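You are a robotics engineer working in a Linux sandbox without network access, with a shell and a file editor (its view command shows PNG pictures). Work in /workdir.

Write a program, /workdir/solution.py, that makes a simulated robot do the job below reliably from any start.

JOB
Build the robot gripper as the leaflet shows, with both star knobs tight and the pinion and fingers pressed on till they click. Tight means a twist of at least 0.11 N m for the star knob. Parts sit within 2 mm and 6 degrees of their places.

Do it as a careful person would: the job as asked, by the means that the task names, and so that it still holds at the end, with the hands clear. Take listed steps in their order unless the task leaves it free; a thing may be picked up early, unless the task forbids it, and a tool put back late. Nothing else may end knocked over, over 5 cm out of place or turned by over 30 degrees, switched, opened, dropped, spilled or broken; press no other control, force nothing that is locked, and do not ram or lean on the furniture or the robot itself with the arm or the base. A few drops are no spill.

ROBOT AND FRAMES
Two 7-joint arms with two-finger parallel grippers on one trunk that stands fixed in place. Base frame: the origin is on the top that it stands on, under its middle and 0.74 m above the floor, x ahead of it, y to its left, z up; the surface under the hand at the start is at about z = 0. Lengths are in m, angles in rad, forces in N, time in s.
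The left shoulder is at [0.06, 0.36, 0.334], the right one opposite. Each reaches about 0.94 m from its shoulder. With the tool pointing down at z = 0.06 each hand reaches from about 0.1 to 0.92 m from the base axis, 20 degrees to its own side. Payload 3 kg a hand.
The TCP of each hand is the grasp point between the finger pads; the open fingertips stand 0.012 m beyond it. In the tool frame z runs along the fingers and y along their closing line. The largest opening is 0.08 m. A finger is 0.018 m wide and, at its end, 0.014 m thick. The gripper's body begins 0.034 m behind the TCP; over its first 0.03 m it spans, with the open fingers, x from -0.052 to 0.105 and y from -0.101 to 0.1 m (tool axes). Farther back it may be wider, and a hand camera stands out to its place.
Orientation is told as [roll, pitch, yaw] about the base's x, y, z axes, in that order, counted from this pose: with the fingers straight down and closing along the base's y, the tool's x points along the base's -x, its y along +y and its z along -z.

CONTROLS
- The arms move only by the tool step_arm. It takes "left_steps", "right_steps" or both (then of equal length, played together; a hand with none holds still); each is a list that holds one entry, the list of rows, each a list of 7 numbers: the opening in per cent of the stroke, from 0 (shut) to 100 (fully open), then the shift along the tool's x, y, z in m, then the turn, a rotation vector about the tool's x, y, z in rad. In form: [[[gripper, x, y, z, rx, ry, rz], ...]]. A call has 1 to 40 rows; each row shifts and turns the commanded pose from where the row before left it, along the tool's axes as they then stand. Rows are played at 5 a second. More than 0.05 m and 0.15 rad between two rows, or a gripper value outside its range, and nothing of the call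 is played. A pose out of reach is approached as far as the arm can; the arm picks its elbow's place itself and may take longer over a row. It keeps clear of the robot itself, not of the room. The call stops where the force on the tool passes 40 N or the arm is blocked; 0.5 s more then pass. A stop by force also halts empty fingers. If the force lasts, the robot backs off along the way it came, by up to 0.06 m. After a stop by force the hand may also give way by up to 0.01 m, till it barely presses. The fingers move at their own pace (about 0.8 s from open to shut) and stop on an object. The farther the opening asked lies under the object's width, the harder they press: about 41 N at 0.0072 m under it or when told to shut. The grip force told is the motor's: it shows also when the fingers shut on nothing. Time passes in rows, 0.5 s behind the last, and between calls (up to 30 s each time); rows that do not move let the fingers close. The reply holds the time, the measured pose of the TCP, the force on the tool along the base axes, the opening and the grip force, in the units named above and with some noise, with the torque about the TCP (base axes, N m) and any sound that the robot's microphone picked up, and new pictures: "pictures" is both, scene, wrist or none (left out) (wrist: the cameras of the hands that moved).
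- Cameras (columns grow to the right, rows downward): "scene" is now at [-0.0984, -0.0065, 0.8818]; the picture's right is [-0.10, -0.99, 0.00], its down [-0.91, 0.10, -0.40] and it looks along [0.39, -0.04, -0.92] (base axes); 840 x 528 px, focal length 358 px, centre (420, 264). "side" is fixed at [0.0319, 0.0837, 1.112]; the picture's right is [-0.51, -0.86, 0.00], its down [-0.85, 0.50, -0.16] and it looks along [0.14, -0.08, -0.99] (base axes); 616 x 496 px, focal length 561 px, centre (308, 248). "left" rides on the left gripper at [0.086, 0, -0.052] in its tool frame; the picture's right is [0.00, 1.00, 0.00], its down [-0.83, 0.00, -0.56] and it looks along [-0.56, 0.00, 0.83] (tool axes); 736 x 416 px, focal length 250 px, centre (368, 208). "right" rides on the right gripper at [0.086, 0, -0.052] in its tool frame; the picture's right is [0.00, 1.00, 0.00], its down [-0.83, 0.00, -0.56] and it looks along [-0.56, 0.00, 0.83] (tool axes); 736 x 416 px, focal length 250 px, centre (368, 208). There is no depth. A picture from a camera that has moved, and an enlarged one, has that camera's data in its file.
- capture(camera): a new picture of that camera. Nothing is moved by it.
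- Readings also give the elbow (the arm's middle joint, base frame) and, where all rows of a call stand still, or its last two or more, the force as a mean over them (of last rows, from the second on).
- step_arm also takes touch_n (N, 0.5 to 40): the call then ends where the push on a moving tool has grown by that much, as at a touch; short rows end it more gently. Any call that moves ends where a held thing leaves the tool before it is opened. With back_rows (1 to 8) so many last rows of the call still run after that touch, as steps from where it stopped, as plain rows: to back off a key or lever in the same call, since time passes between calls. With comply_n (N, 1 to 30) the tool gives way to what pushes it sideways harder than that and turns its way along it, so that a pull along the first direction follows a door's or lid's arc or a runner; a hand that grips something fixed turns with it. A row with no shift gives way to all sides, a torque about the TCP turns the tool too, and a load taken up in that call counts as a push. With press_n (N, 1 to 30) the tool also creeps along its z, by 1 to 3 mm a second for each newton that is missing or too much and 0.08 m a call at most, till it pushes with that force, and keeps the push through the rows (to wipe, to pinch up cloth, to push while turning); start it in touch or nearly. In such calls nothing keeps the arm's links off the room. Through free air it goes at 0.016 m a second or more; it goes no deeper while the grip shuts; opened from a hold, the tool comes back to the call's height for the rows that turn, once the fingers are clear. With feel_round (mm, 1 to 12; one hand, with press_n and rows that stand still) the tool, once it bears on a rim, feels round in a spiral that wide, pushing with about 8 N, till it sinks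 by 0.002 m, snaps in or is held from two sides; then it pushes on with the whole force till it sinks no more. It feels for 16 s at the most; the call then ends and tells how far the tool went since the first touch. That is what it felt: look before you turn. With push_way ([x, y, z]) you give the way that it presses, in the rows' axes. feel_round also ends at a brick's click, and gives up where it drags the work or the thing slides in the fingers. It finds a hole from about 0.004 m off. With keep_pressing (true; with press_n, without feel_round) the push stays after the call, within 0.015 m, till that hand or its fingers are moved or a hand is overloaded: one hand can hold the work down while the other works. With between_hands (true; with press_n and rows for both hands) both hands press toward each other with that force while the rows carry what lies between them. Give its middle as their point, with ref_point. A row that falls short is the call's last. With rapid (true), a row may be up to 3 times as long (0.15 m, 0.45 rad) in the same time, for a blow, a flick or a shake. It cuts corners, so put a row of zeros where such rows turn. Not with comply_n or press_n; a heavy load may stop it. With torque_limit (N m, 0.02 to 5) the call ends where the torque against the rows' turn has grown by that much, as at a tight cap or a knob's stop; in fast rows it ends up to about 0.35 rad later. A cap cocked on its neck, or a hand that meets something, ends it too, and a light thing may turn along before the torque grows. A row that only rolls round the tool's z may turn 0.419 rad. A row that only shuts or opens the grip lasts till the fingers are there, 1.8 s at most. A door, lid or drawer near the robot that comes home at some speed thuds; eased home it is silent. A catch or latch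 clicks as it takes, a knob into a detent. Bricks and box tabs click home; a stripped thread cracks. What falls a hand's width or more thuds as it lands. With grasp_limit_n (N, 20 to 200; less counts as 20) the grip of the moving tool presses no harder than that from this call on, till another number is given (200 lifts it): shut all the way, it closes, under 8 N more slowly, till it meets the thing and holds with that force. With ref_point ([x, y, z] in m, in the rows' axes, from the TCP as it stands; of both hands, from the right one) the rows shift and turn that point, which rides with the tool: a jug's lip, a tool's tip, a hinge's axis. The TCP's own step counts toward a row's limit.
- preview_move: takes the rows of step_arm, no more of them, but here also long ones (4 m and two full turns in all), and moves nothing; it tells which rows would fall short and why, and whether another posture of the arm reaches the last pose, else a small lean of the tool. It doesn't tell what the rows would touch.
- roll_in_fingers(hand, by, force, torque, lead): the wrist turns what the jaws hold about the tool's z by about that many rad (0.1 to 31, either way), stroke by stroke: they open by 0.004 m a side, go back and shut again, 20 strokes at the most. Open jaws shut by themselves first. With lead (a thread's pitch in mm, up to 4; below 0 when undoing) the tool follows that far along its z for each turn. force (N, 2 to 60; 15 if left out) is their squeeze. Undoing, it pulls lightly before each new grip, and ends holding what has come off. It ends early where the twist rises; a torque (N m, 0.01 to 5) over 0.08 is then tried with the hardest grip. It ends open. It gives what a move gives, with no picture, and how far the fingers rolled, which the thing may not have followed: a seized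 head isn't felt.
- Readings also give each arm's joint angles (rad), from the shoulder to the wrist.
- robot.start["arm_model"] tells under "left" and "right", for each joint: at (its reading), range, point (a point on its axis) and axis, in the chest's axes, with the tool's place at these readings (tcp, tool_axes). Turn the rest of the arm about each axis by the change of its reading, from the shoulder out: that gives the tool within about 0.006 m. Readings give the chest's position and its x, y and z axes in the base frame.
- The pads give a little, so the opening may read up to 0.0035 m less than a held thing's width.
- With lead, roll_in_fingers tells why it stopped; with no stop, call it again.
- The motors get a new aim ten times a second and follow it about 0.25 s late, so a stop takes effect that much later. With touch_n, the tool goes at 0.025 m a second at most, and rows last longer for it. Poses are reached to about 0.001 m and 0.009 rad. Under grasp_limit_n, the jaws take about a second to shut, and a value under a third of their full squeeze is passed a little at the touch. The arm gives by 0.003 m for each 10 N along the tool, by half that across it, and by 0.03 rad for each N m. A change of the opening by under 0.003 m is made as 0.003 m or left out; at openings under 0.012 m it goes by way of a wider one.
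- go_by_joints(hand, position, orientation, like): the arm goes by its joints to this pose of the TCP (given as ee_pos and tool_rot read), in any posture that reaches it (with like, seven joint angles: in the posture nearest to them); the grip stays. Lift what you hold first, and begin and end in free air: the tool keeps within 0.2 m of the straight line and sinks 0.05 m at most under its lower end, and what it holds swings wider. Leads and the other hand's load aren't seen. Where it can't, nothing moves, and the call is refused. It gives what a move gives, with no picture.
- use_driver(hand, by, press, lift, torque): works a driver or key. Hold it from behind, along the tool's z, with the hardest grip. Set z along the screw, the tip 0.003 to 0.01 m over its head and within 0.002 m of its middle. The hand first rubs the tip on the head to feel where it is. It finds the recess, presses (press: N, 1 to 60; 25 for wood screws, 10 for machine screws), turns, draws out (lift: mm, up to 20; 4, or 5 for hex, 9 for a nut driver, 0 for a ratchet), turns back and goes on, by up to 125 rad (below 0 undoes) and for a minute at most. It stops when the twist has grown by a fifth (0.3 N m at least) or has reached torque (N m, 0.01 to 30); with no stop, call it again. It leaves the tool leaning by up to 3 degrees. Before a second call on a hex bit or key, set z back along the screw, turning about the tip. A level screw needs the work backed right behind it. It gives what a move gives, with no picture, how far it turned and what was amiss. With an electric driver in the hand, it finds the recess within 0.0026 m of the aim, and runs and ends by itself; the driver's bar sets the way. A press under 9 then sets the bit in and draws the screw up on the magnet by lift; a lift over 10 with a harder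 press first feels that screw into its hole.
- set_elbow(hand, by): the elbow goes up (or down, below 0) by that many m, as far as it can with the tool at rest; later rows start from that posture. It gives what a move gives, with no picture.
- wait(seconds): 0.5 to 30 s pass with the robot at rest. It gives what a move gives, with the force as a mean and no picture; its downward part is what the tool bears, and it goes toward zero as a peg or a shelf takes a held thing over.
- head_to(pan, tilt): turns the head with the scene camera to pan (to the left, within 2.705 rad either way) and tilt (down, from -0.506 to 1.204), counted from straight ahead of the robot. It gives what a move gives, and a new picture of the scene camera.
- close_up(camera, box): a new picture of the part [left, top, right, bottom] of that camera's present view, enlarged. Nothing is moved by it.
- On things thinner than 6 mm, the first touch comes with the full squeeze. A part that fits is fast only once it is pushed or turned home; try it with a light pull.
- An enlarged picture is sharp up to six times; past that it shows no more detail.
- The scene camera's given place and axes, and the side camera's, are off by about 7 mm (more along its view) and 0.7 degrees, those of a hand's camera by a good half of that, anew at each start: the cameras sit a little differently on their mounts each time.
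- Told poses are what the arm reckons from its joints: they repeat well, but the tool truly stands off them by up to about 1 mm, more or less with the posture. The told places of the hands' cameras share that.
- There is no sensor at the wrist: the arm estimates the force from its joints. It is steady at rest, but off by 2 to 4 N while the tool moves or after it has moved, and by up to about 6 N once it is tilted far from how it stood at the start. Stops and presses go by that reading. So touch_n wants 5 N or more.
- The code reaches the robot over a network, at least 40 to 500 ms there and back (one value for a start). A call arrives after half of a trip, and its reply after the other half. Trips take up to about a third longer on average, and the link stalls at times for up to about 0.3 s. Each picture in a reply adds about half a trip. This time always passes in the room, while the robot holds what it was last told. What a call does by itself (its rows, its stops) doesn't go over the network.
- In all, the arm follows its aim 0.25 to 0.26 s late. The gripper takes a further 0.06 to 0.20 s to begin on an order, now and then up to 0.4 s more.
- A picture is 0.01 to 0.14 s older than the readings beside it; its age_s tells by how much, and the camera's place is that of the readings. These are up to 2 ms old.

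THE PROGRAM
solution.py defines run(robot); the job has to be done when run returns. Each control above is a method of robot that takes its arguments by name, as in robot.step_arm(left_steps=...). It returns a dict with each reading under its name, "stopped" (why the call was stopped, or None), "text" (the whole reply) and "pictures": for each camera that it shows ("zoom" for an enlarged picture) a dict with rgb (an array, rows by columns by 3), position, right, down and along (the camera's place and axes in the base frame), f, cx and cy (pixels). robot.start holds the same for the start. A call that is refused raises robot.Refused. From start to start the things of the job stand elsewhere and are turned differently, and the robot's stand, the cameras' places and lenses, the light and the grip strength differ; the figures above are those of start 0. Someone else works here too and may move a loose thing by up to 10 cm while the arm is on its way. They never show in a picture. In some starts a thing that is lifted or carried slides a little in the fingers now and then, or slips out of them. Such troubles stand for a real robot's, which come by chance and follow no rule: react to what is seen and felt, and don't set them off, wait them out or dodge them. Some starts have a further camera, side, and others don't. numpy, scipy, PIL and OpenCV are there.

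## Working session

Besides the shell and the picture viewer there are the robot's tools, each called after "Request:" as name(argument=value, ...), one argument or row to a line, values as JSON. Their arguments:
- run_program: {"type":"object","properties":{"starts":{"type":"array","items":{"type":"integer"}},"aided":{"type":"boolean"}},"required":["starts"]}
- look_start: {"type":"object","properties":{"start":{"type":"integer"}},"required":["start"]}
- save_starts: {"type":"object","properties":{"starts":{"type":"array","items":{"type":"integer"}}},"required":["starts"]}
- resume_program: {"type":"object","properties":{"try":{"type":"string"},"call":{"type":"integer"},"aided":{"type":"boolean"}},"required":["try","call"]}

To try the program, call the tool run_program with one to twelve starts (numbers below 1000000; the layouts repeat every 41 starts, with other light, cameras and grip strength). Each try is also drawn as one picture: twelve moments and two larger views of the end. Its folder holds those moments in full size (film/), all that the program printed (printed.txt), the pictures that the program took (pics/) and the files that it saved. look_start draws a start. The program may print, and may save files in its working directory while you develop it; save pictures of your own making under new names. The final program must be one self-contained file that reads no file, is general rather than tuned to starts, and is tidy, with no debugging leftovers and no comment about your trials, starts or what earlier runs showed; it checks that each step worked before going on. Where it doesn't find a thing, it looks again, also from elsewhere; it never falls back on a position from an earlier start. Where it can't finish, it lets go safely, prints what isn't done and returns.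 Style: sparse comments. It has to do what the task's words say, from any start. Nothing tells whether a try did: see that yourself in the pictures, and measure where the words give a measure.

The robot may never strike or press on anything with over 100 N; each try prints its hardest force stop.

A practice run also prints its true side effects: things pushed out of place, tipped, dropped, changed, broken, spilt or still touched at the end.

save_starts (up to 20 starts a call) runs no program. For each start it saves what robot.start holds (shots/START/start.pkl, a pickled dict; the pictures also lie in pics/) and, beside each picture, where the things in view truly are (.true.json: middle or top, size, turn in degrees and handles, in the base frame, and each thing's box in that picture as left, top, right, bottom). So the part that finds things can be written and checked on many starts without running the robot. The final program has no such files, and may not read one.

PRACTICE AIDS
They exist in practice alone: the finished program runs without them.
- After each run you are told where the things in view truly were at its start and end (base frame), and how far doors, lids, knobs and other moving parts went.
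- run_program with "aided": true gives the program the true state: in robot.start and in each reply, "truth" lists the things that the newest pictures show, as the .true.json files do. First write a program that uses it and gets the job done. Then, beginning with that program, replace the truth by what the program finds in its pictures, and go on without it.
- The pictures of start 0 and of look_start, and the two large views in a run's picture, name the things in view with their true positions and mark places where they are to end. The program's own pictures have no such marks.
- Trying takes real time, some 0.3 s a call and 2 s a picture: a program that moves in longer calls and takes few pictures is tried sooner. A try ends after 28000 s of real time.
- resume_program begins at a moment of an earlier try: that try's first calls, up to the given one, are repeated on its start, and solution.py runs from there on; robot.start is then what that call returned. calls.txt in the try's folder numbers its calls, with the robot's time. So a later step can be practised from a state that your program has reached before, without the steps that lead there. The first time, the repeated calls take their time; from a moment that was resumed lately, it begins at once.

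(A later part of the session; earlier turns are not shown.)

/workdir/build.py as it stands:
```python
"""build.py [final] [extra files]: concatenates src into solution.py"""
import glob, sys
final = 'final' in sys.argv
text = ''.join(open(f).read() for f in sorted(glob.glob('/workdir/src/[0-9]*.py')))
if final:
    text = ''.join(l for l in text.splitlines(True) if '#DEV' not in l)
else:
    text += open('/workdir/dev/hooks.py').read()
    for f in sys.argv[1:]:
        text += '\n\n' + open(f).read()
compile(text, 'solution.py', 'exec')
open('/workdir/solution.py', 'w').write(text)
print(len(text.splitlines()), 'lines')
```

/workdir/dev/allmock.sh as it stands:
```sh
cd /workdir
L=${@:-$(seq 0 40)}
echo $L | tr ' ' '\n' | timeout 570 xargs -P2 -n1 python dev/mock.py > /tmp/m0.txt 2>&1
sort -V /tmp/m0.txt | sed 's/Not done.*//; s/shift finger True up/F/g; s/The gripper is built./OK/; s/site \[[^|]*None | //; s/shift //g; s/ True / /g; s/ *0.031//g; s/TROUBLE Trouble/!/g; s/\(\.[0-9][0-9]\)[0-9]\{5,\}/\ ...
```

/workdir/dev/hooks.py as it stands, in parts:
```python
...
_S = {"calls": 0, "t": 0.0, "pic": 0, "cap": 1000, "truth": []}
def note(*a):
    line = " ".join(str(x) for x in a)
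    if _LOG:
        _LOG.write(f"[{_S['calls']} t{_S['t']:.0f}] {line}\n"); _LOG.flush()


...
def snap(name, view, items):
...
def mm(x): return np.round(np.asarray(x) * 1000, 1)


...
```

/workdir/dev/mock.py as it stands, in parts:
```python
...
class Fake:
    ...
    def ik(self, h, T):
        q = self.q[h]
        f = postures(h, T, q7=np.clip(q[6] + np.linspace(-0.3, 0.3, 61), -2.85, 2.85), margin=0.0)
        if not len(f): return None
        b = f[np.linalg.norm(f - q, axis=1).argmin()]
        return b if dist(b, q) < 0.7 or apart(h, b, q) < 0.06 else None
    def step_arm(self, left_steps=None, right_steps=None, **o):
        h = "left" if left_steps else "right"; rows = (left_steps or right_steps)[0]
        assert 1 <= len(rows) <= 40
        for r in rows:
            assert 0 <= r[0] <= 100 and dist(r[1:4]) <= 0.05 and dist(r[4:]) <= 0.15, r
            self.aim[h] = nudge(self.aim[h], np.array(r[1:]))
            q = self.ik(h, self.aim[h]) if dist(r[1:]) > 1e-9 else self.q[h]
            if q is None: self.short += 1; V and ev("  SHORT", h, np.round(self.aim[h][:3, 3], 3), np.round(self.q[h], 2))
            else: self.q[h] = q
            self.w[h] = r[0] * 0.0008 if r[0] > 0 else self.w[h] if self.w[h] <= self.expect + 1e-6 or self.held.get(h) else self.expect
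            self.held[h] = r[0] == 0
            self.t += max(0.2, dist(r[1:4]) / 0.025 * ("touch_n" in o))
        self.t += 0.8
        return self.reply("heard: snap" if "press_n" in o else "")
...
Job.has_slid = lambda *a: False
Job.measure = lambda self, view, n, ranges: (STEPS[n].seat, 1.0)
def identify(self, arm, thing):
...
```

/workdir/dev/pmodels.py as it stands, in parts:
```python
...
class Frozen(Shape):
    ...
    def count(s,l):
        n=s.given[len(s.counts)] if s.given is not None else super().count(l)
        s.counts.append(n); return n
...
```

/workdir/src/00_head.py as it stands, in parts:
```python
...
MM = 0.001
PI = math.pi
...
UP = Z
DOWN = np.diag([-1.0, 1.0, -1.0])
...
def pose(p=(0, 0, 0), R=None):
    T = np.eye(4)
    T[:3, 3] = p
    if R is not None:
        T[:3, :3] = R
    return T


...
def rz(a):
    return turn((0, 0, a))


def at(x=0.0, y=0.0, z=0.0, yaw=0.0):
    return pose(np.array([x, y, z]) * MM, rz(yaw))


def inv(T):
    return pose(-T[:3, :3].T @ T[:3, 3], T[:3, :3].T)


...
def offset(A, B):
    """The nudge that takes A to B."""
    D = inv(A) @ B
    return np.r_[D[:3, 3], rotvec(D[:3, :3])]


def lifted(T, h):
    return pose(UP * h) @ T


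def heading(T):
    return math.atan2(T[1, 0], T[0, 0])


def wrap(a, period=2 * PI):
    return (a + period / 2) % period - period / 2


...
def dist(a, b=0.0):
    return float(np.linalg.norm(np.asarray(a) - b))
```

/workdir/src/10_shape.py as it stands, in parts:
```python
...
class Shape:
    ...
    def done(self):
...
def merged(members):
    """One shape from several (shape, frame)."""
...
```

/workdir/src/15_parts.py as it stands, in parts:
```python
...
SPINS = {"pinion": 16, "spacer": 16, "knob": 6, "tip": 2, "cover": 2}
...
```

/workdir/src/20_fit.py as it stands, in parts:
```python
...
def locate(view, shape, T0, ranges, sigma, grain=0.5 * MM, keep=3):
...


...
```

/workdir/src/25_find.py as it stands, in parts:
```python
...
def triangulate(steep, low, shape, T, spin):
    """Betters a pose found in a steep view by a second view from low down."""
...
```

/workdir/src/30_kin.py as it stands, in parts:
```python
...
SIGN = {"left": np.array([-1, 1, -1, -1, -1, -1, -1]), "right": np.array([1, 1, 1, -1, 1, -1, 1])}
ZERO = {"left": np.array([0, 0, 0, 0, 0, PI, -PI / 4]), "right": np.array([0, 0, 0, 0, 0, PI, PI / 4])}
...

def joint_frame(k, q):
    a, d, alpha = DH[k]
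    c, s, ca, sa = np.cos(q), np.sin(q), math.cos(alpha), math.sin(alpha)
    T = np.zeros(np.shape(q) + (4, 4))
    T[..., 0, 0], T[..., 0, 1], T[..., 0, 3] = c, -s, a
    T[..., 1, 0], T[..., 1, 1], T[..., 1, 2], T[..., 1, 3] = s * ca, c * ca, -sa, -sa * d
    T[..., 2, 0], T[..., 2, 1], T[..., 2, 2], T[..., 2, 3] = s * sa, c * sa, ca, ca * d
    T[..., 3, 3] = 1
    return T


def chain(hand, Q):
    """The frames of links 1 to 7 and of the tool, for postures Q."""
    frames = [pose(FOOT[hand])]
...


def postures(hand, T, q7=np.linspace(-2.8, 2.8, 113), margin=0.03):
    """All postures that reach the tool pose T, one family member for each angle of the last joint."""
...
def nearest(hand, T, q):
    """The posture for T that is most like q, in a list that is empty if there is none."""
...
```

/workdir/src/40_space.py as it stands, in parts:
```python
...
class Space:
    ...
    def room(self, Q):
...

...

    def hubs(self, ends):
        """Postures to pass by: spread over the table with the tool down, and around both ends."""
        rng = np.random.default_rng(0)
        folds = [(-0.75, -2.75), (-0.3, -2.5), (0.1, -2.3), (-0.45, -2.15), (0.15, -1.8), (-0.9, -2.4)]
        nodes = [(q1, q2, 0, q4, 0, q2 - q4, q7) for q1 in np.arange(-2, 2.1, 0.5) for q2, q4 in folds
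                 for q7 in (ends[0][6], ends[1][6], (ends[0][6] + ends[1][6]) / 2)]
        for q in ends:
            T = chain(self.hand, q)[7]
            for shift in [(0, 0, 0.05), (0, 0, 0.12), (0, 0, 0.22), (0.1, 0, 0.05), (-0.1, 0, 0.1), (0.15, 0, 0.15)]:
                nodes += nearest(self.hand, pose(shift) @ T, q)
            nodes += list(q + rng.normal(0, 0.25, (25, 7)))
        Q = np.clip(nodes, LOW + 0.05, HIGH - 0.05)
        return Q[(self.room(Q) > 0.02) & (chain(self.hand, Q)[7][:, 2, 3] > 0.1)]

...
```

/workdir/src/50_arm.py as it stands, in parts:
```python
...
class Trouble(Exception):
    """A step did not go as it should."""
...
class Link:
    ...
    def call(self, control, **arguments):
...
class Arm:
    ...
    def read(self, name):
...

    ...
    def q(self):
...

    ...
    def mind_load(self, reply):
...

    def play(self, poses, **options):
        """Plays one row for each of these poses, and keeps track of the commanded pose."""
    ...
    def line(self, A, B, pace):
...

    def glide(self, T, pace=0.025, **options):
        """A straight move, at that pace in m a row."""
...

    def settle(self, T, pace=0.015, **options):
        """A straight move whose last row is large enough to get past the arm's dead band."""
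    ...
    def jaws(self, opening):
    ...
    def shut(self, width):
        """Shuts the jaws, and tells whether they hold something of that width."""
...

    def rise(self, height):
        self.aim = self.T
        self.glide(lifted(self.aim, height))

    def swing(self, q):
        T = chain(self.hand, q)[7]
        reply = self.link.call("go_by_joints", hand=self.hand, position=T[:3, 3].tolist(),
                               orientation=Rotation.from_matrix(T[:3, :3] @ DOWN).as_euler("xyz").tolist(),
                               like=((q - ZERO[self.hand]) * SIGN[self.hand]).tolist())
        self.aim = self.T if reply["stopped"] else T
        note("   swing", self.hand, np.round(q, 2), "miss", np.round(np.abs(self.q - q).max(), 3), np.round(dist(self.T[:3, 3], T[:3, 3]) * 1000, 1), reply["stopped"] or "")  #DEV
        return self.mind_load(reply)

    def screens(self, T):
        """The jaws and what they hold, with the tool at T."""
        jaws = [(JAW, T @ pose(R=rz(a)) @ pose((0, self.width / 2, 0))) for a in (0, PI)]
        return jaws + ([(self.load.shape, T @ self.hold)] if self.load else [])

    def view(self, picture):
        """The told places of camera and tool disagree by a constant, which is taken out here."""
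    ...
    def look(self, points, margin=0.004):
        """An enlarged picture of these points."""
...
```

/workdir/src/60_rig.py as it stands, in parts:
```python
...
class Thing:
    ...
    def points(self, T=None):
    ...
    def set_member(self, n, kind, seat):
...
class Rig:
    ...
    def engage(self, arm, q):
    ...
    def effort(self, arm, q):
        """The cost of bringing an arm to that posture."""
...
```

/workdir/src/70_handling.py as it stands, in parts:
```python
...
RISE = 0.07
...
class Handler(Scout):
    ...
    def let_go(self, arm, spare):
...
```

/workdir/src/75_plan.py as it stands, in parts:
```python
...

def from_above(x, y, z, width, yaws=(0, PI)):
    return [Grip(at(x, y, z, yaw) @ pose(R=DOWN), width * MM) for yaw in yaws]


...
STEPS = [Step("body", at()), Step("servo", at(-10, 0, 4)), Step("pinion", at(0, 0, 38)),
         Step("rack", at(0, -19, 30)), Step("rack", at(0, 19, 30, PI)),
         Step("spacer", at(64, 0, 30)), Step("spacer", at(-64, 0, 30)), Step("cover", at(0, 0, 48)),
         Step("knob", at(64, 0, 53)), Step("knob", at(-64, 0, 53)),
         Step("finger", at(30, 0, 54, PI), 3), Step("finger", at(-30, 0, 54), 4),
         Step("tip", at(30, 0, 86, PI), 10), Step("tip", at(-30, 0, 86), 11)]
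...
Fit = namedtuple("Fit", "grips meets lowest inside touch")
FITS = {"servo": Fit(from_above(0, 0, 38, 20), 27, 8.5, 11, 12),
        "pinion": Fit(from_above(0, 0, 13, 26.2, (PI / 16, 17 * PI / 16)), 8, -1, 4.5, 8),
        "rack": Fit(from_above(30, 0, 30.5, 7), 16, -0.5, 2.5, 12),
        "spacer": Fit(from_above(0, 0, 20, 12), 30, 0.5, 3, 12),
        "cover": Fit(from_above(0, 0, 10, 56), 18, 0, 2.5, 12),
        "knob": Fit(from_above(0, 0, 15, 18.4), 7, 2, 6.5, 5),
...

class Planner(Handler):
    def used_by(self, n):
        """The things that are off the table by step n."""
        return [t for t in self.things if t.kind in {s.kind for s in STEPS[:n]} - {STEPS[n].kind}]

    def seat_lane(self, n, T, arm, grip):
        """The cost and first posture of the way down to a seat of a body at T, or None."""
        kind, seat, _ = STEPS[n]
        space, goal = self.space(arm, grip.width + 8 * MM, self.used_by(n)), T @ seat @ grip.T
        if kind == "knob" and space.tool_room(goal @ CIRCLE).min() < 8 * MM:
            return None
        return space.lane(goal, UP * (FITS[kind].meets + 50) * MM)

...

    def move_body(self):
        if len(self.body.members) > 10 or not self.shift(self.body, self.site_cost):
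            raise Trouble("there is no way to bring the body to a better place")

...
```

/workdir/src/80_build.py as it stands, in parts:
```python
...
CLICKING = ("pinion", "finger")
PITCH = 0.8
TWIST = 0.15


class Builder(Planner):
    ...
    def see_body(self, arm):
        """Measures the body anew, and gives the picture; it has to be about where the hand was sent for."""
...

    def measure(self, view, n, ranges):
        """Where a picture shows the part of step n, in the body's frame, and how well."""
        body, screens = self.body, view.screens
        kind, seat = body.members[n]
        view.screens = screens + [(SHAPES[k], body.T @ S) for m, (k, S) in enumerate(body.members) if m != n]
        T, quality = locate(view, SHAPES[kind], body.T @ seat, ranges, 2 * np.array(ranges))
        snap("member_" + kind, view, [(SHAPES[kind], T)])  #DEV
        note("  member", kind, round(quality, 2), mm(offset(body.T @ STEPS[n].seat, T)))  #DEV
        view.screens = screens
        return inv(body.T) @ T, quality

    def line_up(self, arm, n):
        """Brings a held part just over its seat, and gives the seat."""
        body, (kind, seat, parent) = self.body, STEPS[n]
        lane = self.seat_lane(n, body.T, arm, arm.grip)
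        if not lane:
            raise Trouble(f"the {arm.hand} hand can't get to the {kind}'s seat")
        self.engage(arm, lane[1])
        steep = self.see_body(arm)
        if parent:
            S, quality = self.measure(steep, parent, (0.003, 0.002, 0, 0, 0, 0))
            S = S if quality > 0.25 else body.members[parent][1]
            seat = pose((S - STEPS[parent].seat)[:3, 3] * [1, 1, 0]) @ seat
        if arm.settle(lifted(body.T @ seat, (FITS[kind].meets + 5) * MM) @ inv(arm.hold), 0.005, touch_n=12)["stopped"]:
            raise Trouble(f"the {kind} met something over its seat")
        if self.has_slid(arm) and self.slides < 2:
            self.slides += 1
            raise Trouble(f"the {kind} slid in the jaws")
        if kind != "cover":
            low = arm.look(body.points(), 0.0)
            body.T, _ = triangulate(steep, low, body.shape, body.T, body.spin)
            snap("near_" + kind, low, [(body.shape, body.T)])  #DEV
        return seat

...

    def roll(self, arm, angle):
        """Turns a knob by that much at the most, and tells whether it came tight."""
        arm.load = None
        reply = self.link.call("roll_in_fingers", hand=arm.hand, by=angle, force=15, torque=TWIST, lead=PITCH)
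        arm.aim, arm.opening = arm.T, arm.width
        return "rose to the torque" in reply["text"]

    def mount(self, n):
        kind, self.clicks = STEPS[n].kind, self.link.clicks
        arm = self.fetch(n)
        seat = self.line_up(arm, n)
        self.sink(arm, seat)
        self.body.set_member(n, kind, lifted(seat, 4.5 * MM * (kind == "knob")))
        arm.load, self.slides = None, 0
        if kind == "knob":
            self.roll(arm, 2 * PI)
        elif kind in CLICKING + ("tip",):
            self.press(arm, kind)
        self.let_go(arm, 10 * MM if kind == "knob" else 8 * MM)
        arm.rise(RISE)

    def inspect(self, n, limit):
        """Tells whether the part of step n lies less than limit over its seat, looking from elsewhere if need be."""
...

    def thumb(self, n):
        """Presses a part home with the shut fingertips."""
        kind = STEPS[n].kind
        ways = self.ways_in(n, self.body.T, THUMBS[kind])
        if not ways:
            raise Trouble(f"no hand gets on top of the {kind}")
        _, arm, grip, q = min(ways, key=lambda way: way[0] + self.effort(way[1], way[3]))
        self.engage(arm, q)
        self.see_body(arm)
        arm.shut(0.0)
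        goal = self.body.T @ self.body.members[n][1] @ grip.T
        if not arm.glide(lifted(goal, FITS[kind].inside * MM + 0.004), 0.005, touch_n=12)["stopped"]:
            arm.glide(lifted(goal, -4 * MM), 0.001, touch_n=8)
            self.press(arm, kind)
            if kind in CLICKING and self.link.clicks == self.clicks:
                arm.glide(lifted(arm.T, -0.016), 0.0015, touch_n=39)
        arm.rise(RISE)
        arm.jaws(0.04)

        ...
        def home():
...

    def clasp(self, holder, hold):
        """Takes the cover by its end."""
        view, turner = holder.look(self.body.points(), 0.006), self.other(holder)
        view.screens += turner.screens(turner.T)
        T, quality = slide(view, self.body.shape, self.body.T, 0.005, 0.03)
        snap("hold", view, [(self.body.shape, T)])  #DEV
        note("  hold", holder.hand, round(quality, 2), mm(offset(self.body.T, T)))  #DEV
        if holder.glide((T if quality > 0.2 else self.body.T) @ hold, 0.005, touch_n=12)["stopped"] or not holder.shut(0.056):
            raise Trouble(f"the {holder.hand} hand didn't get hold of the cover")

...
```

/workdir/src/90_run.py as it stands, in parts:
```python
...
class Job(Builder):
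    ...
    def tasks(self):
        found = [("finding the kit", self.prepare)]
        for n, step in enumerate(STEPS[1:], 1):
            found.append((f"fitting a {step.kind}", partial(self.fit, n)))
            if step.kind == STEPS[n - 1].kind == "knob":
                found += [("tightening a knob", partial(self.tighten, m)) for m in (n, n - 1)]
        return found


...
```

```bash
cd /workdir && grep -v "   rows" runs/019_start66/log.txt | cut -c1-260 | head -70; echo; grep -v "   rows" runs/017_start66/log.txt | cut -c1-260 | head -50; tail -5 runs/019_start66/printed.txt | cut -c1-300
```

```text
[3 t0]   body 0.37 [2.  1.6 0.3 0.  0.  9.6] tcp [ 3.7  2.1 16.5] q7 2.27 [(0.062, -85.0, [])]
[7 t374] pressed 0.0187 [-3.3  4.4 22.7] [0.03 0.1  0.08] [ 3.8 -0.4 15. ] 
[8 t376] turned 0.0187 [-3.5  1.7 20.8] [0.11 0.15 0.05] [ 3.5 -0.5 14.8] q7 -1.05 
[9 t377] turned 0.0187 [-4.2  0.1 21.5] [0.09 0.14 0.11] [ 3.2 -0.4 14.5] q7 -0.61 
[10 t379] turned 0.0187 [-2.3  1.7 20.9] [0.15 0.26 0.16] [ 3.1 -0.4 14.2] q7 -0.17 
[11 t381] turned 0.0187 [-2.6  1.9 22.8] [0.13 0.06 0.08] [ 3.2 -0.5 14.1] q7 0.26 
[12 t382] turned 0.0187 [-2.9  1.9 23.1] [ 0.13 -0.21  0.15] [ 3.5 -0.7 14. ] q7 0.71 
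[13 t384] turned 0.0187 [-3.8  2.3 23.5] [-0.36 -0.06  0.02] [ 3.5 -0.9 14.5] q7 1.17 
[14 t385] turned 0.0187 [-0.8  2.3 21.6] [-0.11  0.22  0.1 ] [ 3.5 -0.8 14.6] q7 1.63 
[15 t387] turned 0.0187 [ 1.8  1.9 18.8] [0.08 0.08 0.06] [ 4.2 -0.9 13. ] q7 2.09 
[16 t389] turned 0.0187 [ 2.3  0.3 20. ] [0.13 0.42 0.19] [ 4.3 -1.2 12.6] q7 2.56 
[17 t389]   body 0.1 [ 2.1  2.7 -0.1  0.   0.  12.9] tcp [ 4.3 -1.2 12.6] q7 2.56 [(0.061, 14.0, [])]
[19 t393]       > step_arm {} stops so far: 1, the hardest at 46 N | stopped in row 3 (left hand): the force on the tool passed its limit at 46 N (the readings are from after the stop); the commanded pose is now the measured one
[20 t394]       > step_arm {} stops so far: 1, the hardest at 46 N
[21 t396]       > step_arm {'press_n': 22} stops so far: 1, the hardest at 46 N
[21 t396] pressed 0.0183 [-2.9  1.5 18.5] [ 0.36  0.39 -0.1 ] [ 7.3 -1.1 12.7] stops so far: 1, the hardest at 46 N
[22 t396]   body 0.11 [ 3.1  0.1  0.1  0.   0.  84.8] tcp [ 7.3 -1.1 12.7] q7 2.35 [(0.061, 15.0, [])]
[23 t400]       > step_arm {} stops so far: 1, the hardest at 46 N
[24 t401]       > step_arm {} stops so far: 2, the hardest at 49 N | stopped in row 3 (left hand): the force on the tool passed its limit at 49 N (the readings are from after the stop); the commanded pose is now the measured one
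[25 t402]       > step_arm {} stops so far: 2, the hardest at 49 N
[26 t404]       > step_arm {'press_n': 22} stops so far: 2, the hardest at 49 N
[26 t404] pressed 0.0187 [-5.7  4.5 23.1] [0.06 0.27 0.02] [ 7.1 -2.  12.5] stops so far: 2, the hardest at 49 N
[27 t406]       > step_arm {'press_n': 22} stops so far: 2, the hardest at 49 N
[27 t406] turned 0.0187 [ 1.2  1.7 22.3] [0.28 0.36 0.18] [ 8.6 -3.6 12.6] q7 2.56 stops so far: 2, the hardest at 49 N
[28 t406]   body 0.11 [  2.9   3.2   0.5   0.    0.  -75.7] tcp [ 8.6 -3.6 12.6] q7 2.56 [(0.061, -11.0, [])]
[29 t409]       > step_arm {} stops so far: 2, the hardest at 49 N
[30 t410]       > step_arm {} heard: snap | stops so far: 3, the hardest at 61 N | stopped in row 3 (left hand): the force on the tool passed its limit at 61 N (the readings are from after the stop); the commanded pose is now the measured one
[31 t412]       > step_arm {} stops so far: 3, the hardest at 61 N
[32 t414]       > step_arm {'press_n': 22} stops so far: 3, the hardest at 61 N
[32 t414] pressed 0.0187 [-6.3  4.7 21.7] [-0.03  0.38 -0.24] [ 9.6 -4.5 12.1] stops so far: 3, the hardest at 61 N
[33 t414]   body 0.11 [  3.3   2.7   0.4   0.    0.  -99.5] tcp [ 9.6 -4.5 12.1] q7 2.33 [(0.061, -11.0, [])]
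[34 t416]       > step_arm {} stops so far: 3, the hardest at 61 N
[35 t419]       > step_arm {} stops so far: 4, the hardest at 61 N | stopped in row 11 (left hand): the force on the tool passed its limit at 40 N (the readings are from after the stop); the commanded pose is now the measured one
[36 t421]       > step_arm {} stops so far: 4, the hardest at 61 N
[37 t423]       > step_arm {'press_n': 22} stops so far: 4, the hardest at 61 N
[37 t423] pressed 0.0187 [-7.7  5.  21.4] [0.22 0.04 0.1 ] [ 9.  -4.3 12.3] stops so far: 4, the hardest at 61 N
[38 t424]       > step_arm {'press_n': 22} stops so far: 4, the hardest at 61 N
[38 t424] turned 0.0187 [-1.2  8.3 20.6] [0.04 0.22 0.46] [12.6 -6.  11.9] q7 -0.67 stops so far: 4, the hardest at 61 N
[39 t424]   body 0.07 [  3.4   0.6   0.    0.    0.  -60. ] tcp [12.6 -6.  11.9] q7 -0.67 [(0.061, 79.0, [])]
[40 t427]       > step_arm {'press_n': 22} stops so far: 4, the hardest at 61 N
[40 t427] turned 0.0187 [ 1.4  8.4 21.5] [-0.09  0.33  0.38] [13.3 -6.9 11.8] q7 -0.57 stops so far: 4, the hardest at 61 N
[41 t427]   body 0.06 [ 3.6 -2.8 -0.1  0.   0.   9.7] tcp [13.3 -6.9 11.8] q7 -0.57 [(0.061, 72.0, [])]
[42 t429]       > step_arm {'press_n': 22} stops so far: 4, the hardest at 61 N
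[42 t429] turned 0.0183 [ 4.2  8.6 21.4] [-0.14  0.14  0.32] [13.7 -7.9 11.6] q7 -0.46 stops so far: 4, the hardest at 61 N
[43 t429]   body 0.05 [  1.3  -2.3   0.2   0.    0.  -85. ] tcp [13.7 -7.9 11.6] q7 -0.46 [(0.061, 65.0, [])]
[44 t432]       > step_arm {'press_n': 22} stops so far: 4, the hardest at 61 N
[44 t432] turned 0.0183 [ 4.9  8.7 23.1] [-0.24  0.05  0.39] [14.1 -8.6 11.8] q7 -0.36 stops so far: 4, the hardest at 61 N
[45 t432]   body 0.04 [  3.4   1.3  -0.2   0.    0.  -91.9] tcp [14.1 -8.6 11.8] q7 -0.36 [(0.061, 59.0, [])]
[46 t434]       > step_arm {'press_n': 22} stops so far: 4, the hardest at 61 N
[46 t434] turned 0.0183 [ 8.5  5.5 19.9] [-0.06 -0.03  0.4 ] [14.4 -9.6 11.6] q7 -0.25 stops so far: 4, the hardest at 61 N
[47 t434]   body 0.03 [  1.6  -2.9   0.1   0.    0.  -84. ] tcp [14.4 -9.6 11.6] q7 -0.25 [(0.061, 52.0, [])]
[48 t437]       > step_arm {'press_n': 22} stops so far: 4, the hardest at 61 N
[48 t437] turned 0.0183 [ 7.  -0.1 20. ] [ 0.12 -0.07  0.52] [12.2 -9.3 11.5] q7 -0.15 stops so far: 4, the hardest at 61 N
[49 t437]   body 0.04 [  3.3  -2.9  -0.1   0.    0.  -35.2] tcp [12.2 -9.3 11.5] q7 -0.15 [(0.061, 45.0, [])]
[50 t439]       > step_arm {'press_n': 22} stops so far: 4, the hardest at 61 N
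[50 t439] turned 0.0187 [ 4.7 -3.4 20.7] [0.23 0.35 0.45] [10.2 -9.  11.7] q7 -0.04 stops so far: 4, the hardest at 61 N
[51 t439]   body 0.05 [  3.4  -2.3  -0.1   0.    0.  -43.2] tcp [10.2 -9.  11.7] q7 -0.04 [(0.061, 38.0, [])]
[52 t442]       > step_arm {'press_n': 22} stops so far: 4, the hardest at 61 N
[52 t442] turned 0.0187 [ 1.8 -5.7 22.2] [0.44 0.36 0.3 ] [ 8.6 -8.4 11.5] q7 0.06 stops so far: 4, the hardest at 61 N
[53 t442]   body 0.08 [  2.4  -2.7   0.1   0.    0.  -45. ] tcp [ 8.6 -8.4 11.5] q7 0.06 [(0.061, 31.0, [])]
[54 t445]       > step_arm {'press_n': 22} stops so far: 4, the hardest at 61 N
[54 t445] turned 0.0187 [ 1.  -6.6 22. ] [0.34 0.44 0.28] [ 7.  -7.5 11.7] q7 0.17 stops so far: 4, the hardest at 61 N
[55 t445]   body 0.09 [   2.4   -3.    -0.     0.     0.  -101.4] tcp [ 7.  -7.5 11.7] q7 0.17 [(0.061, 24.0, [])]
[56 t448]       > step_arm {'press_n': 22} stops so far: 4, the hardest at 61 N
[56 t448] turned 0.0187 [-0.9 -8.4 22.3] [0.19 0.58 0.2 ] [ 6.4 -6.9 11.5] q7 0.27 stops so far: 4, the hardest at 61 N
[57 t449]       > step_arm {'press_n': 22} stops so far: 4, the hardest at 61 N
[57 t449] turned 0.0187 [-4.1 -6.6 22.5] [0.41 0.57 0.19] [ 5.3 -6.2 11.7] q7 0.38 stops so far: 4, the hardest at 61 N
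[58 t451]       > step_arm {'press_n': 22} stops so far: 4, the hardest at 61 N
[58 t451] turned 0.0187 [-6.2 -4.2 24.3] [0.33 0.41 0.2 ] [ 4.7 -5.5 11.6] q7 0.49 stops so far: 4, the hardest at 61 N
[59 t452]       > step_arm {'press_n': 22} stops so far: 4, the hardest at 61 N

[3 t0]   body 0.37 [2.  1.5 0.3 0.  0.  9.7] tcp [ 3.7  2.1 16.5] q7 3.84
[7 t377] pressed 0.0183 [-4.6  2.2 16.4] [ 0.26  0.09 -0.08] [ 3.5  1.5 16.1] 
[8 t379]       > step_arm {'press_n': 16, 'torque_limit': 0.14} stopped in row 6 (left hand): the torque grew by the amount asked; the commanded pose is now the measured one
[8 t379] turned 0.0183 [ 1.3 -1.6 -2.2] [0.19 0.19 0.07] [ 3.9  0.7 15.5] q7 -0.71 stopped in row 6 (left hand): the torque grew by the amount asked; the commanded pose is now the measured one
[9 t379]   body 0.39 [2.5 0.9 0.1 0.  0.  0. ] tcp [ 3.9  0.7 15.5] q7 -0.71
[10 t382] wait [ 0.8 -2.1 -2.2] [0.14 0.12 0.07]
[12 t385] wait [ 0.2 -1.5 -2.2] [0.17 0.14 0.04]
[13 t385]   body 0.39 [2.4 0.9 0.1 0.  0.  0.3] tcp [ 3.9  0.7 15.5] q7 -0.71
[15 t388]   body 0.39 [2.3 0.7 0.3 0.  0.  1. ] tcp [ 3.3  0.6 85.4] q7 -0.75
[91] wait [ 0.1  0.1 -0.7] [-0.12  0.16 -0.02]
```

```bash
cd /workdir && awk -F'[][ ]' '$2>=90 && $2<=104' runs/022_start9/log.txt | cut -c1-200; grep -c swing runs/022_start9/log.txt; grep swing runs/022_start9/log.txt | sed 's/.*miss//' | sort -rn | head -8
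```

```text
[90 t159]   shift servo 60 403 5 [np.float64(4.5), np.float64(4.5), np.float64(4.1), np.float64(4.4), np.float64(4.3)]
[91 t168]    rows 2 miss [-0.4  0.3  0.4 -4.   0.  -0.6] F [-1.  -1.5  0.5] w 0.0661
[92 t170]    swing left [ 0.04 -0.17 -0.13 -2.76 -1.    2.58  0.72] miss 0.033 0.3 
[93 t172]    swing left [ 0.17  0.08 -0.25 -2.75 -2.    2.82  1.8 ] miss 0.025 0.5 
[94 t172] identify servo left [np.float64(0.53), np.float64(0.52)] [-0.1  0.2 -0.5] up [ 0. -1.  0.] z 9.6
[95 t177]    rows 13 miss [ 0.8  0.1  0.4  3.1  0.  -3.1] F [-0.5 -1.1  0.2] w 0.0661
[96 t177]   low 0.28 [  0.8  -0.6   0.    0.    0.  -23.3] joint [ 0.1  0.1 -0.1  0.   0.  -4.4]
[97 t180]    rows 2 miss [ 0.7  0.1  0.3  3.1 -2.  -3.1] F [-0.5 -1.3  0.3] w 0.0534
[98 t180]   shut servo 0.0534 0.41 [-1.7  0.   2.5  0.  -1.2  0. ] hold [-1.7 -0.5  2.   2.   4.2 -4.3]
[99 t181]    rows 3 miss [ 1.2  0.   0.5  1.7  0.  -2.2] F [-0.4 -2.  -1.7] w 0.0534
[99 t181] REFUSED go_by_joints it found no way there; nothing moved
[99 t181] TROUBLE Trouble('go_by_joints was refused (it found no way there; nothing moved)') 
[101 t186]    swing left [ 0.1   0.24 -0.24 -2.51 -1.05  2.29  0.43] miss 0.035 0.4 
[102 t189]    swing left [ 0.03  0.4  -0.23 -2.28 -0.1   1.76 -0.95] miss 0.01 0.3 
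[103 t192]    rows 12 miss [-0.7  0.4  0.8  2.9 -3.1  4. ] F [-1.8 -1.2  1.9] w 0.0534
[104 t194]       > step_arm {'touch_n': 6} stopped in row 7 (left hand): the force on the tool changed by as much as was asked; the commanded pose now lies on the row's line, as far along as the tool 
[104 t194]    rows 11 miss [ 5.1  0.8 -3.8  3.9 -0.   7. ] F [-0.5 -2.3  3.3] w 0.0534
[104 t194]   put servo [ 3.5  0.8 -2.6  3.9 -0.   7. ] height 4.4 [-0.5 -2.3  3.3]
74
 0.447 24.2 stopped (left hand): the held thing left the tool; the commanded pose is now the measured one
 0.4 0.6 
 0.243 0.6 
 0.238 0.4 
 0.173 0.4 
 0.151 0.6 
 0.134 0.8 
 0.129 0.7 
```

```bash
cd /workdir && mkdir -p old && cp -r src old/src_twohand && cat > dev/ed.py <<'E'
def sub(f,a,b):
    f='/workdir/'+f; s=open(f).read(); assert s.count(a)==1,(f,s.count(a),a); open(f,'w').write(s.replace(a,b))
def cut(f,a,b,new=''):
    """replaces from the start of a up to (not including) b"""
    f='/workdir/'+f; s=open(f).read(); assert s.count(a)==1,(f,s.count(a),a); i=s.index(a); j=s.index(b,i+1) if b else len(s)
    open(f,'w').write(s[:i]+new+s[j:])
E
python - <<'E'
import sys; sys.path.insert(0,'dev')
from ed import *
f='src/75_plan.py'
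sub(f,'def from_above(x, y, z, width, yaws=(0, PI)):','def from_above(x, y, z, width, yaws=(0,)):')
cut(f,'FITS = {','class Planner','''FITS = {"servo": Fit(from_above(0, 0, 38, 20, (0, PI)), 27, 8.5, 11, 12),
        "pinion": Fit(from_above(0, 0, 13, 26.2, [PI / 16]), 8, -1, 4.5, 8),
        "rack": Fit(from_above(30, 0, 30.5, 7, (0, PI)), 16, -0.5, 2.5, 12),
        "spacer": Fit(from_above(0, 0, 20, 12), 30, 0.5, 3, 12),
        "cover": Fit(from_above(0, 0, 10, 56), 18, 0, 2.5, 12),
        "knob": Fit(from_above(0, 0, 17, 18.4), 7, 2, 6.5, 5),
        "finger": Fit(from_above(0, 0, 28.6, 14, (0, PI)), 12, -1, 8, 10),
        "tip": Fit(from_above(0, 0, 22, 20.6) + from_above(0, 0, 22, 14.7, [PI / 2]), 24, -1, 19, 12)}

# Where the shut fingertips press a part home.
THUMBS = {"servo": from_above(-8, 0, 45.4, 0, (0, PI)), "pinion": from_above(0, 0, 20.3, 0),
          "finger": from_above(0, 20, 28.3, 0, (PI / 2, -PI / 2)), "tip": from_above(0, 0, 40.3, 0, (0, PI / 2))}

Way = namedtuple("Way", "cost arm grip seat q")


''')
cut(f,'    def seat_lane(','    def move_body','''    def way_in(self, n, T, arm, grip):
        """The best way for a hand with that grip down to a seat of a body at T, or None."""
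        kind, spins, found = STEPS[n].kind, SPINS.get(STEPS[n].kind, 1), []
        space = self.space(arm, grip.width + 8 * MM, self.used_by(n))
        for spin in range(0, spins, math.ceil(spins / 8)):
            seat = STEPS[n].seat @ at(yaw=2 * PI * spin / spins)
            lane = space.lane(T @ seat @ grip.T, UP * (FITS[kind].meets + 50) * MM)
            stroke = FULL_STROKE
            if lane and kind == "knob":
                stroke = space.free_roll(nearest(arm.hand, T @ seat @ grip.T, lane[1])[0])[1]
            if lane and stroke > 2:
                found.append(Way(lane[0] + 0.4 * (FULL_STROKE - stroke) + self.effort(arm, lane[1]), arm, grip, seat, lane[1]))
        return min(found, key=lambda way: way.cost, default=None)

    def ways_in(self, n, T, grips):
        return [way for way in (self.way_in(n, T, arm, grip) for arm in self.arms for grip in grips) if way]

    def site_cost(self, T):
        """How awkward the worst of the remaining steps is with the body at T; None if one can't be done."""
        worst = 0.0
        for n in range(len(self.body.members), len(STEPS)):
            costs = [way.cost for way in self.ways_in(n, T, FITS[STEPS[n].kind].grips)]
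            if not costs:
                return None
            worst = max(worst, min(costs))
        return worst

''')
f='src/40_space.py'
sub(f,'''    def hubs(self''','''    def free_roll(self, q):
        """How far the hand can roll back and forth about its own axis."""
        rolls = np.linspace(-6, 6, 121)
        Q = q + rolls[:, None] * np.eye(7)[6]
        blocked = rolls[(np.abs(Q[:, 6]) > FULL_STROKE / 2) | (self.room(Q) < 6 * MM)]
        return min(blocked[blocked < 0].max() + 0.1, 0), max(blocked[blocked > 0].min() - 0.1, 0)

    def hubs(self''')
sub('src/30_kin.py','''

def joint_frame''','''FULL_STROKE = 5.5


def joint_frame''')
f='src/50_arm.py'
sub(f,'''    def rise(self''','''    def roll(self, angle, pace=0.4, **options):
        """Turns the hand about its own axis, clockwise as seen from behind."""
        angles = np.linspace(0, angle, 2 + int(abs(angle) / pace))[1:]
        if self.play([self.aim @ at(yaw=a) for a in angles], **options)["stopped"]:
            raise Trouble(f"the {self.hand} hand was stopped as it turned")

    def rise(self''')
cut(f,'    def swing(','    def screens','''    def swing(self, q):
        T = chain(self.hand, q)[7]
        try:
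            reply = self.link.call("go_by_joints", hand=self.hand, position=T[:3, 3].tolist(),
                                   orientation=Rotation.from_matrix(T[:3, :3] @ DOWN).as_euler("xyz").tolist(),
                                   like=((q - ZERO[self.hand]) * SIGN[self.hand]).tolist())
        except Trouble:
            note("   by rows", np.round(self.q, 2), np.round(q, 2))  #DEV
            path = [self.aim, *chain(self.hand, np.linspace(self.q, q, 11)[1:])[7]]
            return self.play([S for A, B in zip(path, path[1:]) for S in self.line(A, B, 0.025)])
        self.aim = self.T if reply["stopped"] else T
        note("   swing", self.hand, np.round(q, 2), "miss", np.round(np.abs(self.q - q).max(), 3), np.round(dist(self.T[:3, 3], T[:3, 3]) * 1000, 1), reply["stopped"] or "")  #DEV
        return self.mind_load(reply)

''')
f='src/80_build.py'
sub(f,'''PITCH = 0.8
TWIST = 0.15
''','''LEAD = 0.8 * MM / (2 * PI)
''')
sub(f,'''        body, (kind, seat, parent) = self.body, STEPS[n]
        lane = self.seat_lane(n, body.T, arm, arm.grip)
        if not lane:
            raise Trouble(f"the {arm.hand} hand can't get to the {kind}'s seat")
        self.engage(arm, lane[1])
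        steep = self.see_body(arm)
''','''        body, (kind, _, parent) = self.body, STEPS[n]
        way = self.way_in(n, body.T, arm, arm.grip)
        if not way:
            raise Trouble(f"the {arm.hand} hand can't get to the {kind}'s seat")
        self.engage(arm, way.q)
        steep, seat = self.see_body(arm), way.seat
''')
cut(f,'    def roll(self','    def mount','''    def wind(self, arm, angle):
        """Turns a knob, bearing lightly on it."""
        arm.glide(lifted(arm.aim, -1.5 * MM))
        arm.roll(angle)

    def roll_range(self, arm, n):
        return self.space(arm, 0.027, self.used_by(n)).free_roll(arm.q)

''')
sub(f,'''            self.roll(arm, 2 * PI)
''','''            self.wind(arm, self.roll_range(arm, n)[1])
''')
sub(f,'self.let_go(arm, 10 * MM if kind == "knob" else 8 * MM)','self.let_go(arm, 8 * MM)')
cut(f,'    def thumb(','        arm.shut(0.0)','''    def go_over(self, n, grips):
        """Brings an empty hand over a seat, and gives its way and its picture of the body."""
        ways = self.ways_in(n, self.body.T, grips)
        if not ways:
            self.move_body()
            raise Trouble(f"no hand got to the {STEPS[n].kind}")
        way = min(ways, key=lambda way: way.cost)
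        way.arm.jaws(0.027)
        self.engage(way.arm, way.q)
        return way, self.see_body(way.arm)

    def thumb(self, n):
        """Presses a part home with the shut fingertips."""
        kind = STEPS[n].kind
        (_, arm, grip, seat, _), _ = self.go_over(n, THUMBS[kind])
''')
sub(f,'goal = self.body.T @ self.body.members[n][1] @ grip.T','goal = self.body.T @ pose(self.body.members[n][1][:3, 3], seat[:3, :3]) @ grip.T')
cut(f,'    def clasp(','','''    def follow(self, arm, n, turns=(0,)):
        """Measures the body, which may have turned about a knob by one of these angles, and gives the picture."""
        body, seat = self.body, STEPS[n].seat
        view, shape = arm.look(body.points(), 0.0), merged([(body.shape, inv(seat))])
        T, quality = max((locate(view, shape, body.T @ seat @ at(yaw=-a), (0.002, 0.002, 0, 0, 0, 0.06),
                                 (0.003, 0.003, 0, 0, 0, 0.1), keep=1) for a in turns), key=lambda f: f[1])
        snap("follow", view, [(shape, T)])  #DEV
        note("  follow", round(quality, 2), mm(offset(body.T @ seat, T)), "tcp", mm(offset(T, arm.T)[:3]), "q7", round(arm.q[6], 2), arm.read("contact_force"), arm.read("ft_torque"), arm.width, [(t["centre"][2], t["yaw"]) for t in _S["truth"] if t["name"] in ("star knob", "gripper body") and t["centre"][2] > 0.02])  #DEV
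        if quality < 0.15:
            raise Trouble("the body was lost from sight")
        body.T = T @ inv(seat)
        return view

    def clinch(self, arm, n, angle):
        """Turns a knob bit by bit, and tells whether it came tight.

        Pressed on the table this hard, the body turns along only at well over the twist that is asked for."""
        start = heading(self.body.T)
        arm.play([arm.aim] * 6, press_n=20)
        for _ in range(min(int(angle / 0.25), 9)):
            arm.roll(0.25, 0.13, press_n=20)
            self.follow(arm, n, (0, 0.12, 0.24))
            if wrap(start - heading(self.body.T)) > 0.08:
                return True
        return False

    def stroke(self, arm, n, axis):
        """Takes a new grip on the knob under the hand and turns it; tells whether it is tight."""
        seat = STEPS[n].seat
        self.body.set_member(n, "knob", self.measure(self.follow(arm, n), n, (0, 0, 0.003, 0, 0, PI / 6))[0])
        knob = self.body.T @ self.body.members[n][1]
        height = self.body.members[n][1][2, 3] - seat[2, 3]
        back, forth = self.roll_range(arm, n)
        back += (heading(arm.aim) - heading(knob) - back) % (PI / 3)
        arm.roll(back)
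        goal = pose(axis + UP * (max(height, 0) + 18 * MM), rz(heading(arm.aim) + PI) @ DOWN)
        if arm.settle(goal, 0.005, touch_n=15)["stopped"] or not arm.shut(0.02):
            raise Trouble("the jaws don't get round the knob")
        arm.gripped, loose, tight = 0.0, (height - 0.7 * MM) / LEAD, False
        if loose > 1:
            self.wind(arm, min(loose, forth - back))
        else:
            tight = self.clinch(arm, n, forth - back)
        arm.aim = arm.T
        arm.jaws(0.027)
        arm.glide(pose(axis + UP * 35 * MM, arm.aim[:3, :3]))
        return tight

    def tighten(self, n):
        body, (way, steep) = self.body, self.go_over(n, FITS["knob"].grips)
        arm = way.arm
        if arm.glide(lifted(body.T @ way.seat @ way.grip.T, 18 * MM), 0.005, touch_n=12)["stopped"]:
            raise Trouble("something is in the way over the knob")
        body.T, _ = triangulate(steep, arm.look(body.points(), 0.0), body.shape, body.T, body.spin)
        axis = (body.T @ way.seat)[:3, 3]
        tight = any(self.stroke(arm, n, axis) for _ in range(24))
        arm.rise(RISE - 0.015)
        if not tight or not self.inspect(n, 1.5 * MM):
            raise Trouble("the knob doesn't come down tight on the cover")
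''')
sub(f,'arm.gripped, loose, tight = 0.0, (height','loose, tight = (height')
f='src/90_run.py'
cut(f,'            if step.kind == STEPS[n - 1]','        return found','''            if step.kind == "knob":
                found.append(("tightening a knob", partial(self.tighten, n)))
''')
f='dev/mock.py'
sub(f,"and dist(r[4:]) <= 0.15, r","and dist(r[4:]) <= (0.419 if dist(r[1:6]) < 1e-9 else 0.15), r")
sub(f,"q = self.q[h]\n        f = postures(h, T, q7=np.clip(q[6] + np.linspace(-0.3, 0.3, 61)","q = self.q[h]\n        f = postures(h, T, q7=np.clip(q[6] + np.linspace(-0.5, 0.5, 101)")
sub(f,"Job.measure = lambda self, view, n, ranges: (STEPS[n].seat, 1.0)","""def measure(self, view, n, ranges):
    kind, S = self.body.members[n]
    return (lifted(S, -0.8 * MM) if kind == "knob" else S), 1.0
Job.measure = measure
def follow(self, arm, n, turns=(0,)):
    if len(turns) > 1: self.body.T = self.body.T @ STEPS[n].seat @ at(yaw=-0.02) @ inv(STEPS[n].seat)
    return arm.look()
Job.follow = follow""")
E
time bash dev/allmock.sh 9 25 1 0 5 12
```

```text
L0 calls 450 t 749 short 0 cpu 21 | site [ 0.396 -0.115] -2.02 0.72 | rack [0.2 0.08] 2s | knob [ 0.22 -0.16] 2s | finger [ 0.27 -0.01] 2s | finger [0.39 0.13] 2s | F [0.28 0.03] 3s | F [0.36 0.21] 4s | OK
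L1 calls 434 t 722 short 0 cpu 19 | body [0.34 0. ] 4s | site [0.34 0.] 2.09 0.60 | servo [0.44 0.16] 2s | F [ 0.26 -0.19] 3s | F [ 0.32 -0.21] 3s | tip [ 0.38 -0.2 ] 2s | OK
L5 calls 401 t 666 short 0 cpu 14 | site [0.392 0.094] 0.17 1.01 | rack [0.38 0.34] 2s | F [0.2 0.19] 4s | F [ 0.27 -0.08] 4s | OK
L9 calls 397 t 655 short 0 cpu 12 | site [0.243 0.012] -1.38 1.23 | F [0.36 0.21] 3s | F [ 0.24 -0.19] 3s | OK
L12 calls 414 t 688 short 0 cpu 21 | site [ 0.246 -0.062] -2.86 0.98 | finger [0.38 0.1 ] 3s | finger [ 0.31 -0.23] 4s | F [0.41 0.16] 4s | F [ 0.28 -0.21] 4s | OK
L25 calls 409 t 669 short 0 cpu 16 | site [ 0.403 -0.102] -0.09 1.66 | knob [0.38 0.06] 1s | F [ 0.19 -0.04] 3s | F [0.24 0.05] 5s | OK
real	0m59.333s
user	1m43.474s
sys	0m2.100s
```

```bash
cd /workdir && python build.py && (nohup bash dev/allmock.sh > /tmp/allmock.txt 2>&1 &)
```

```text
2203 lines
```

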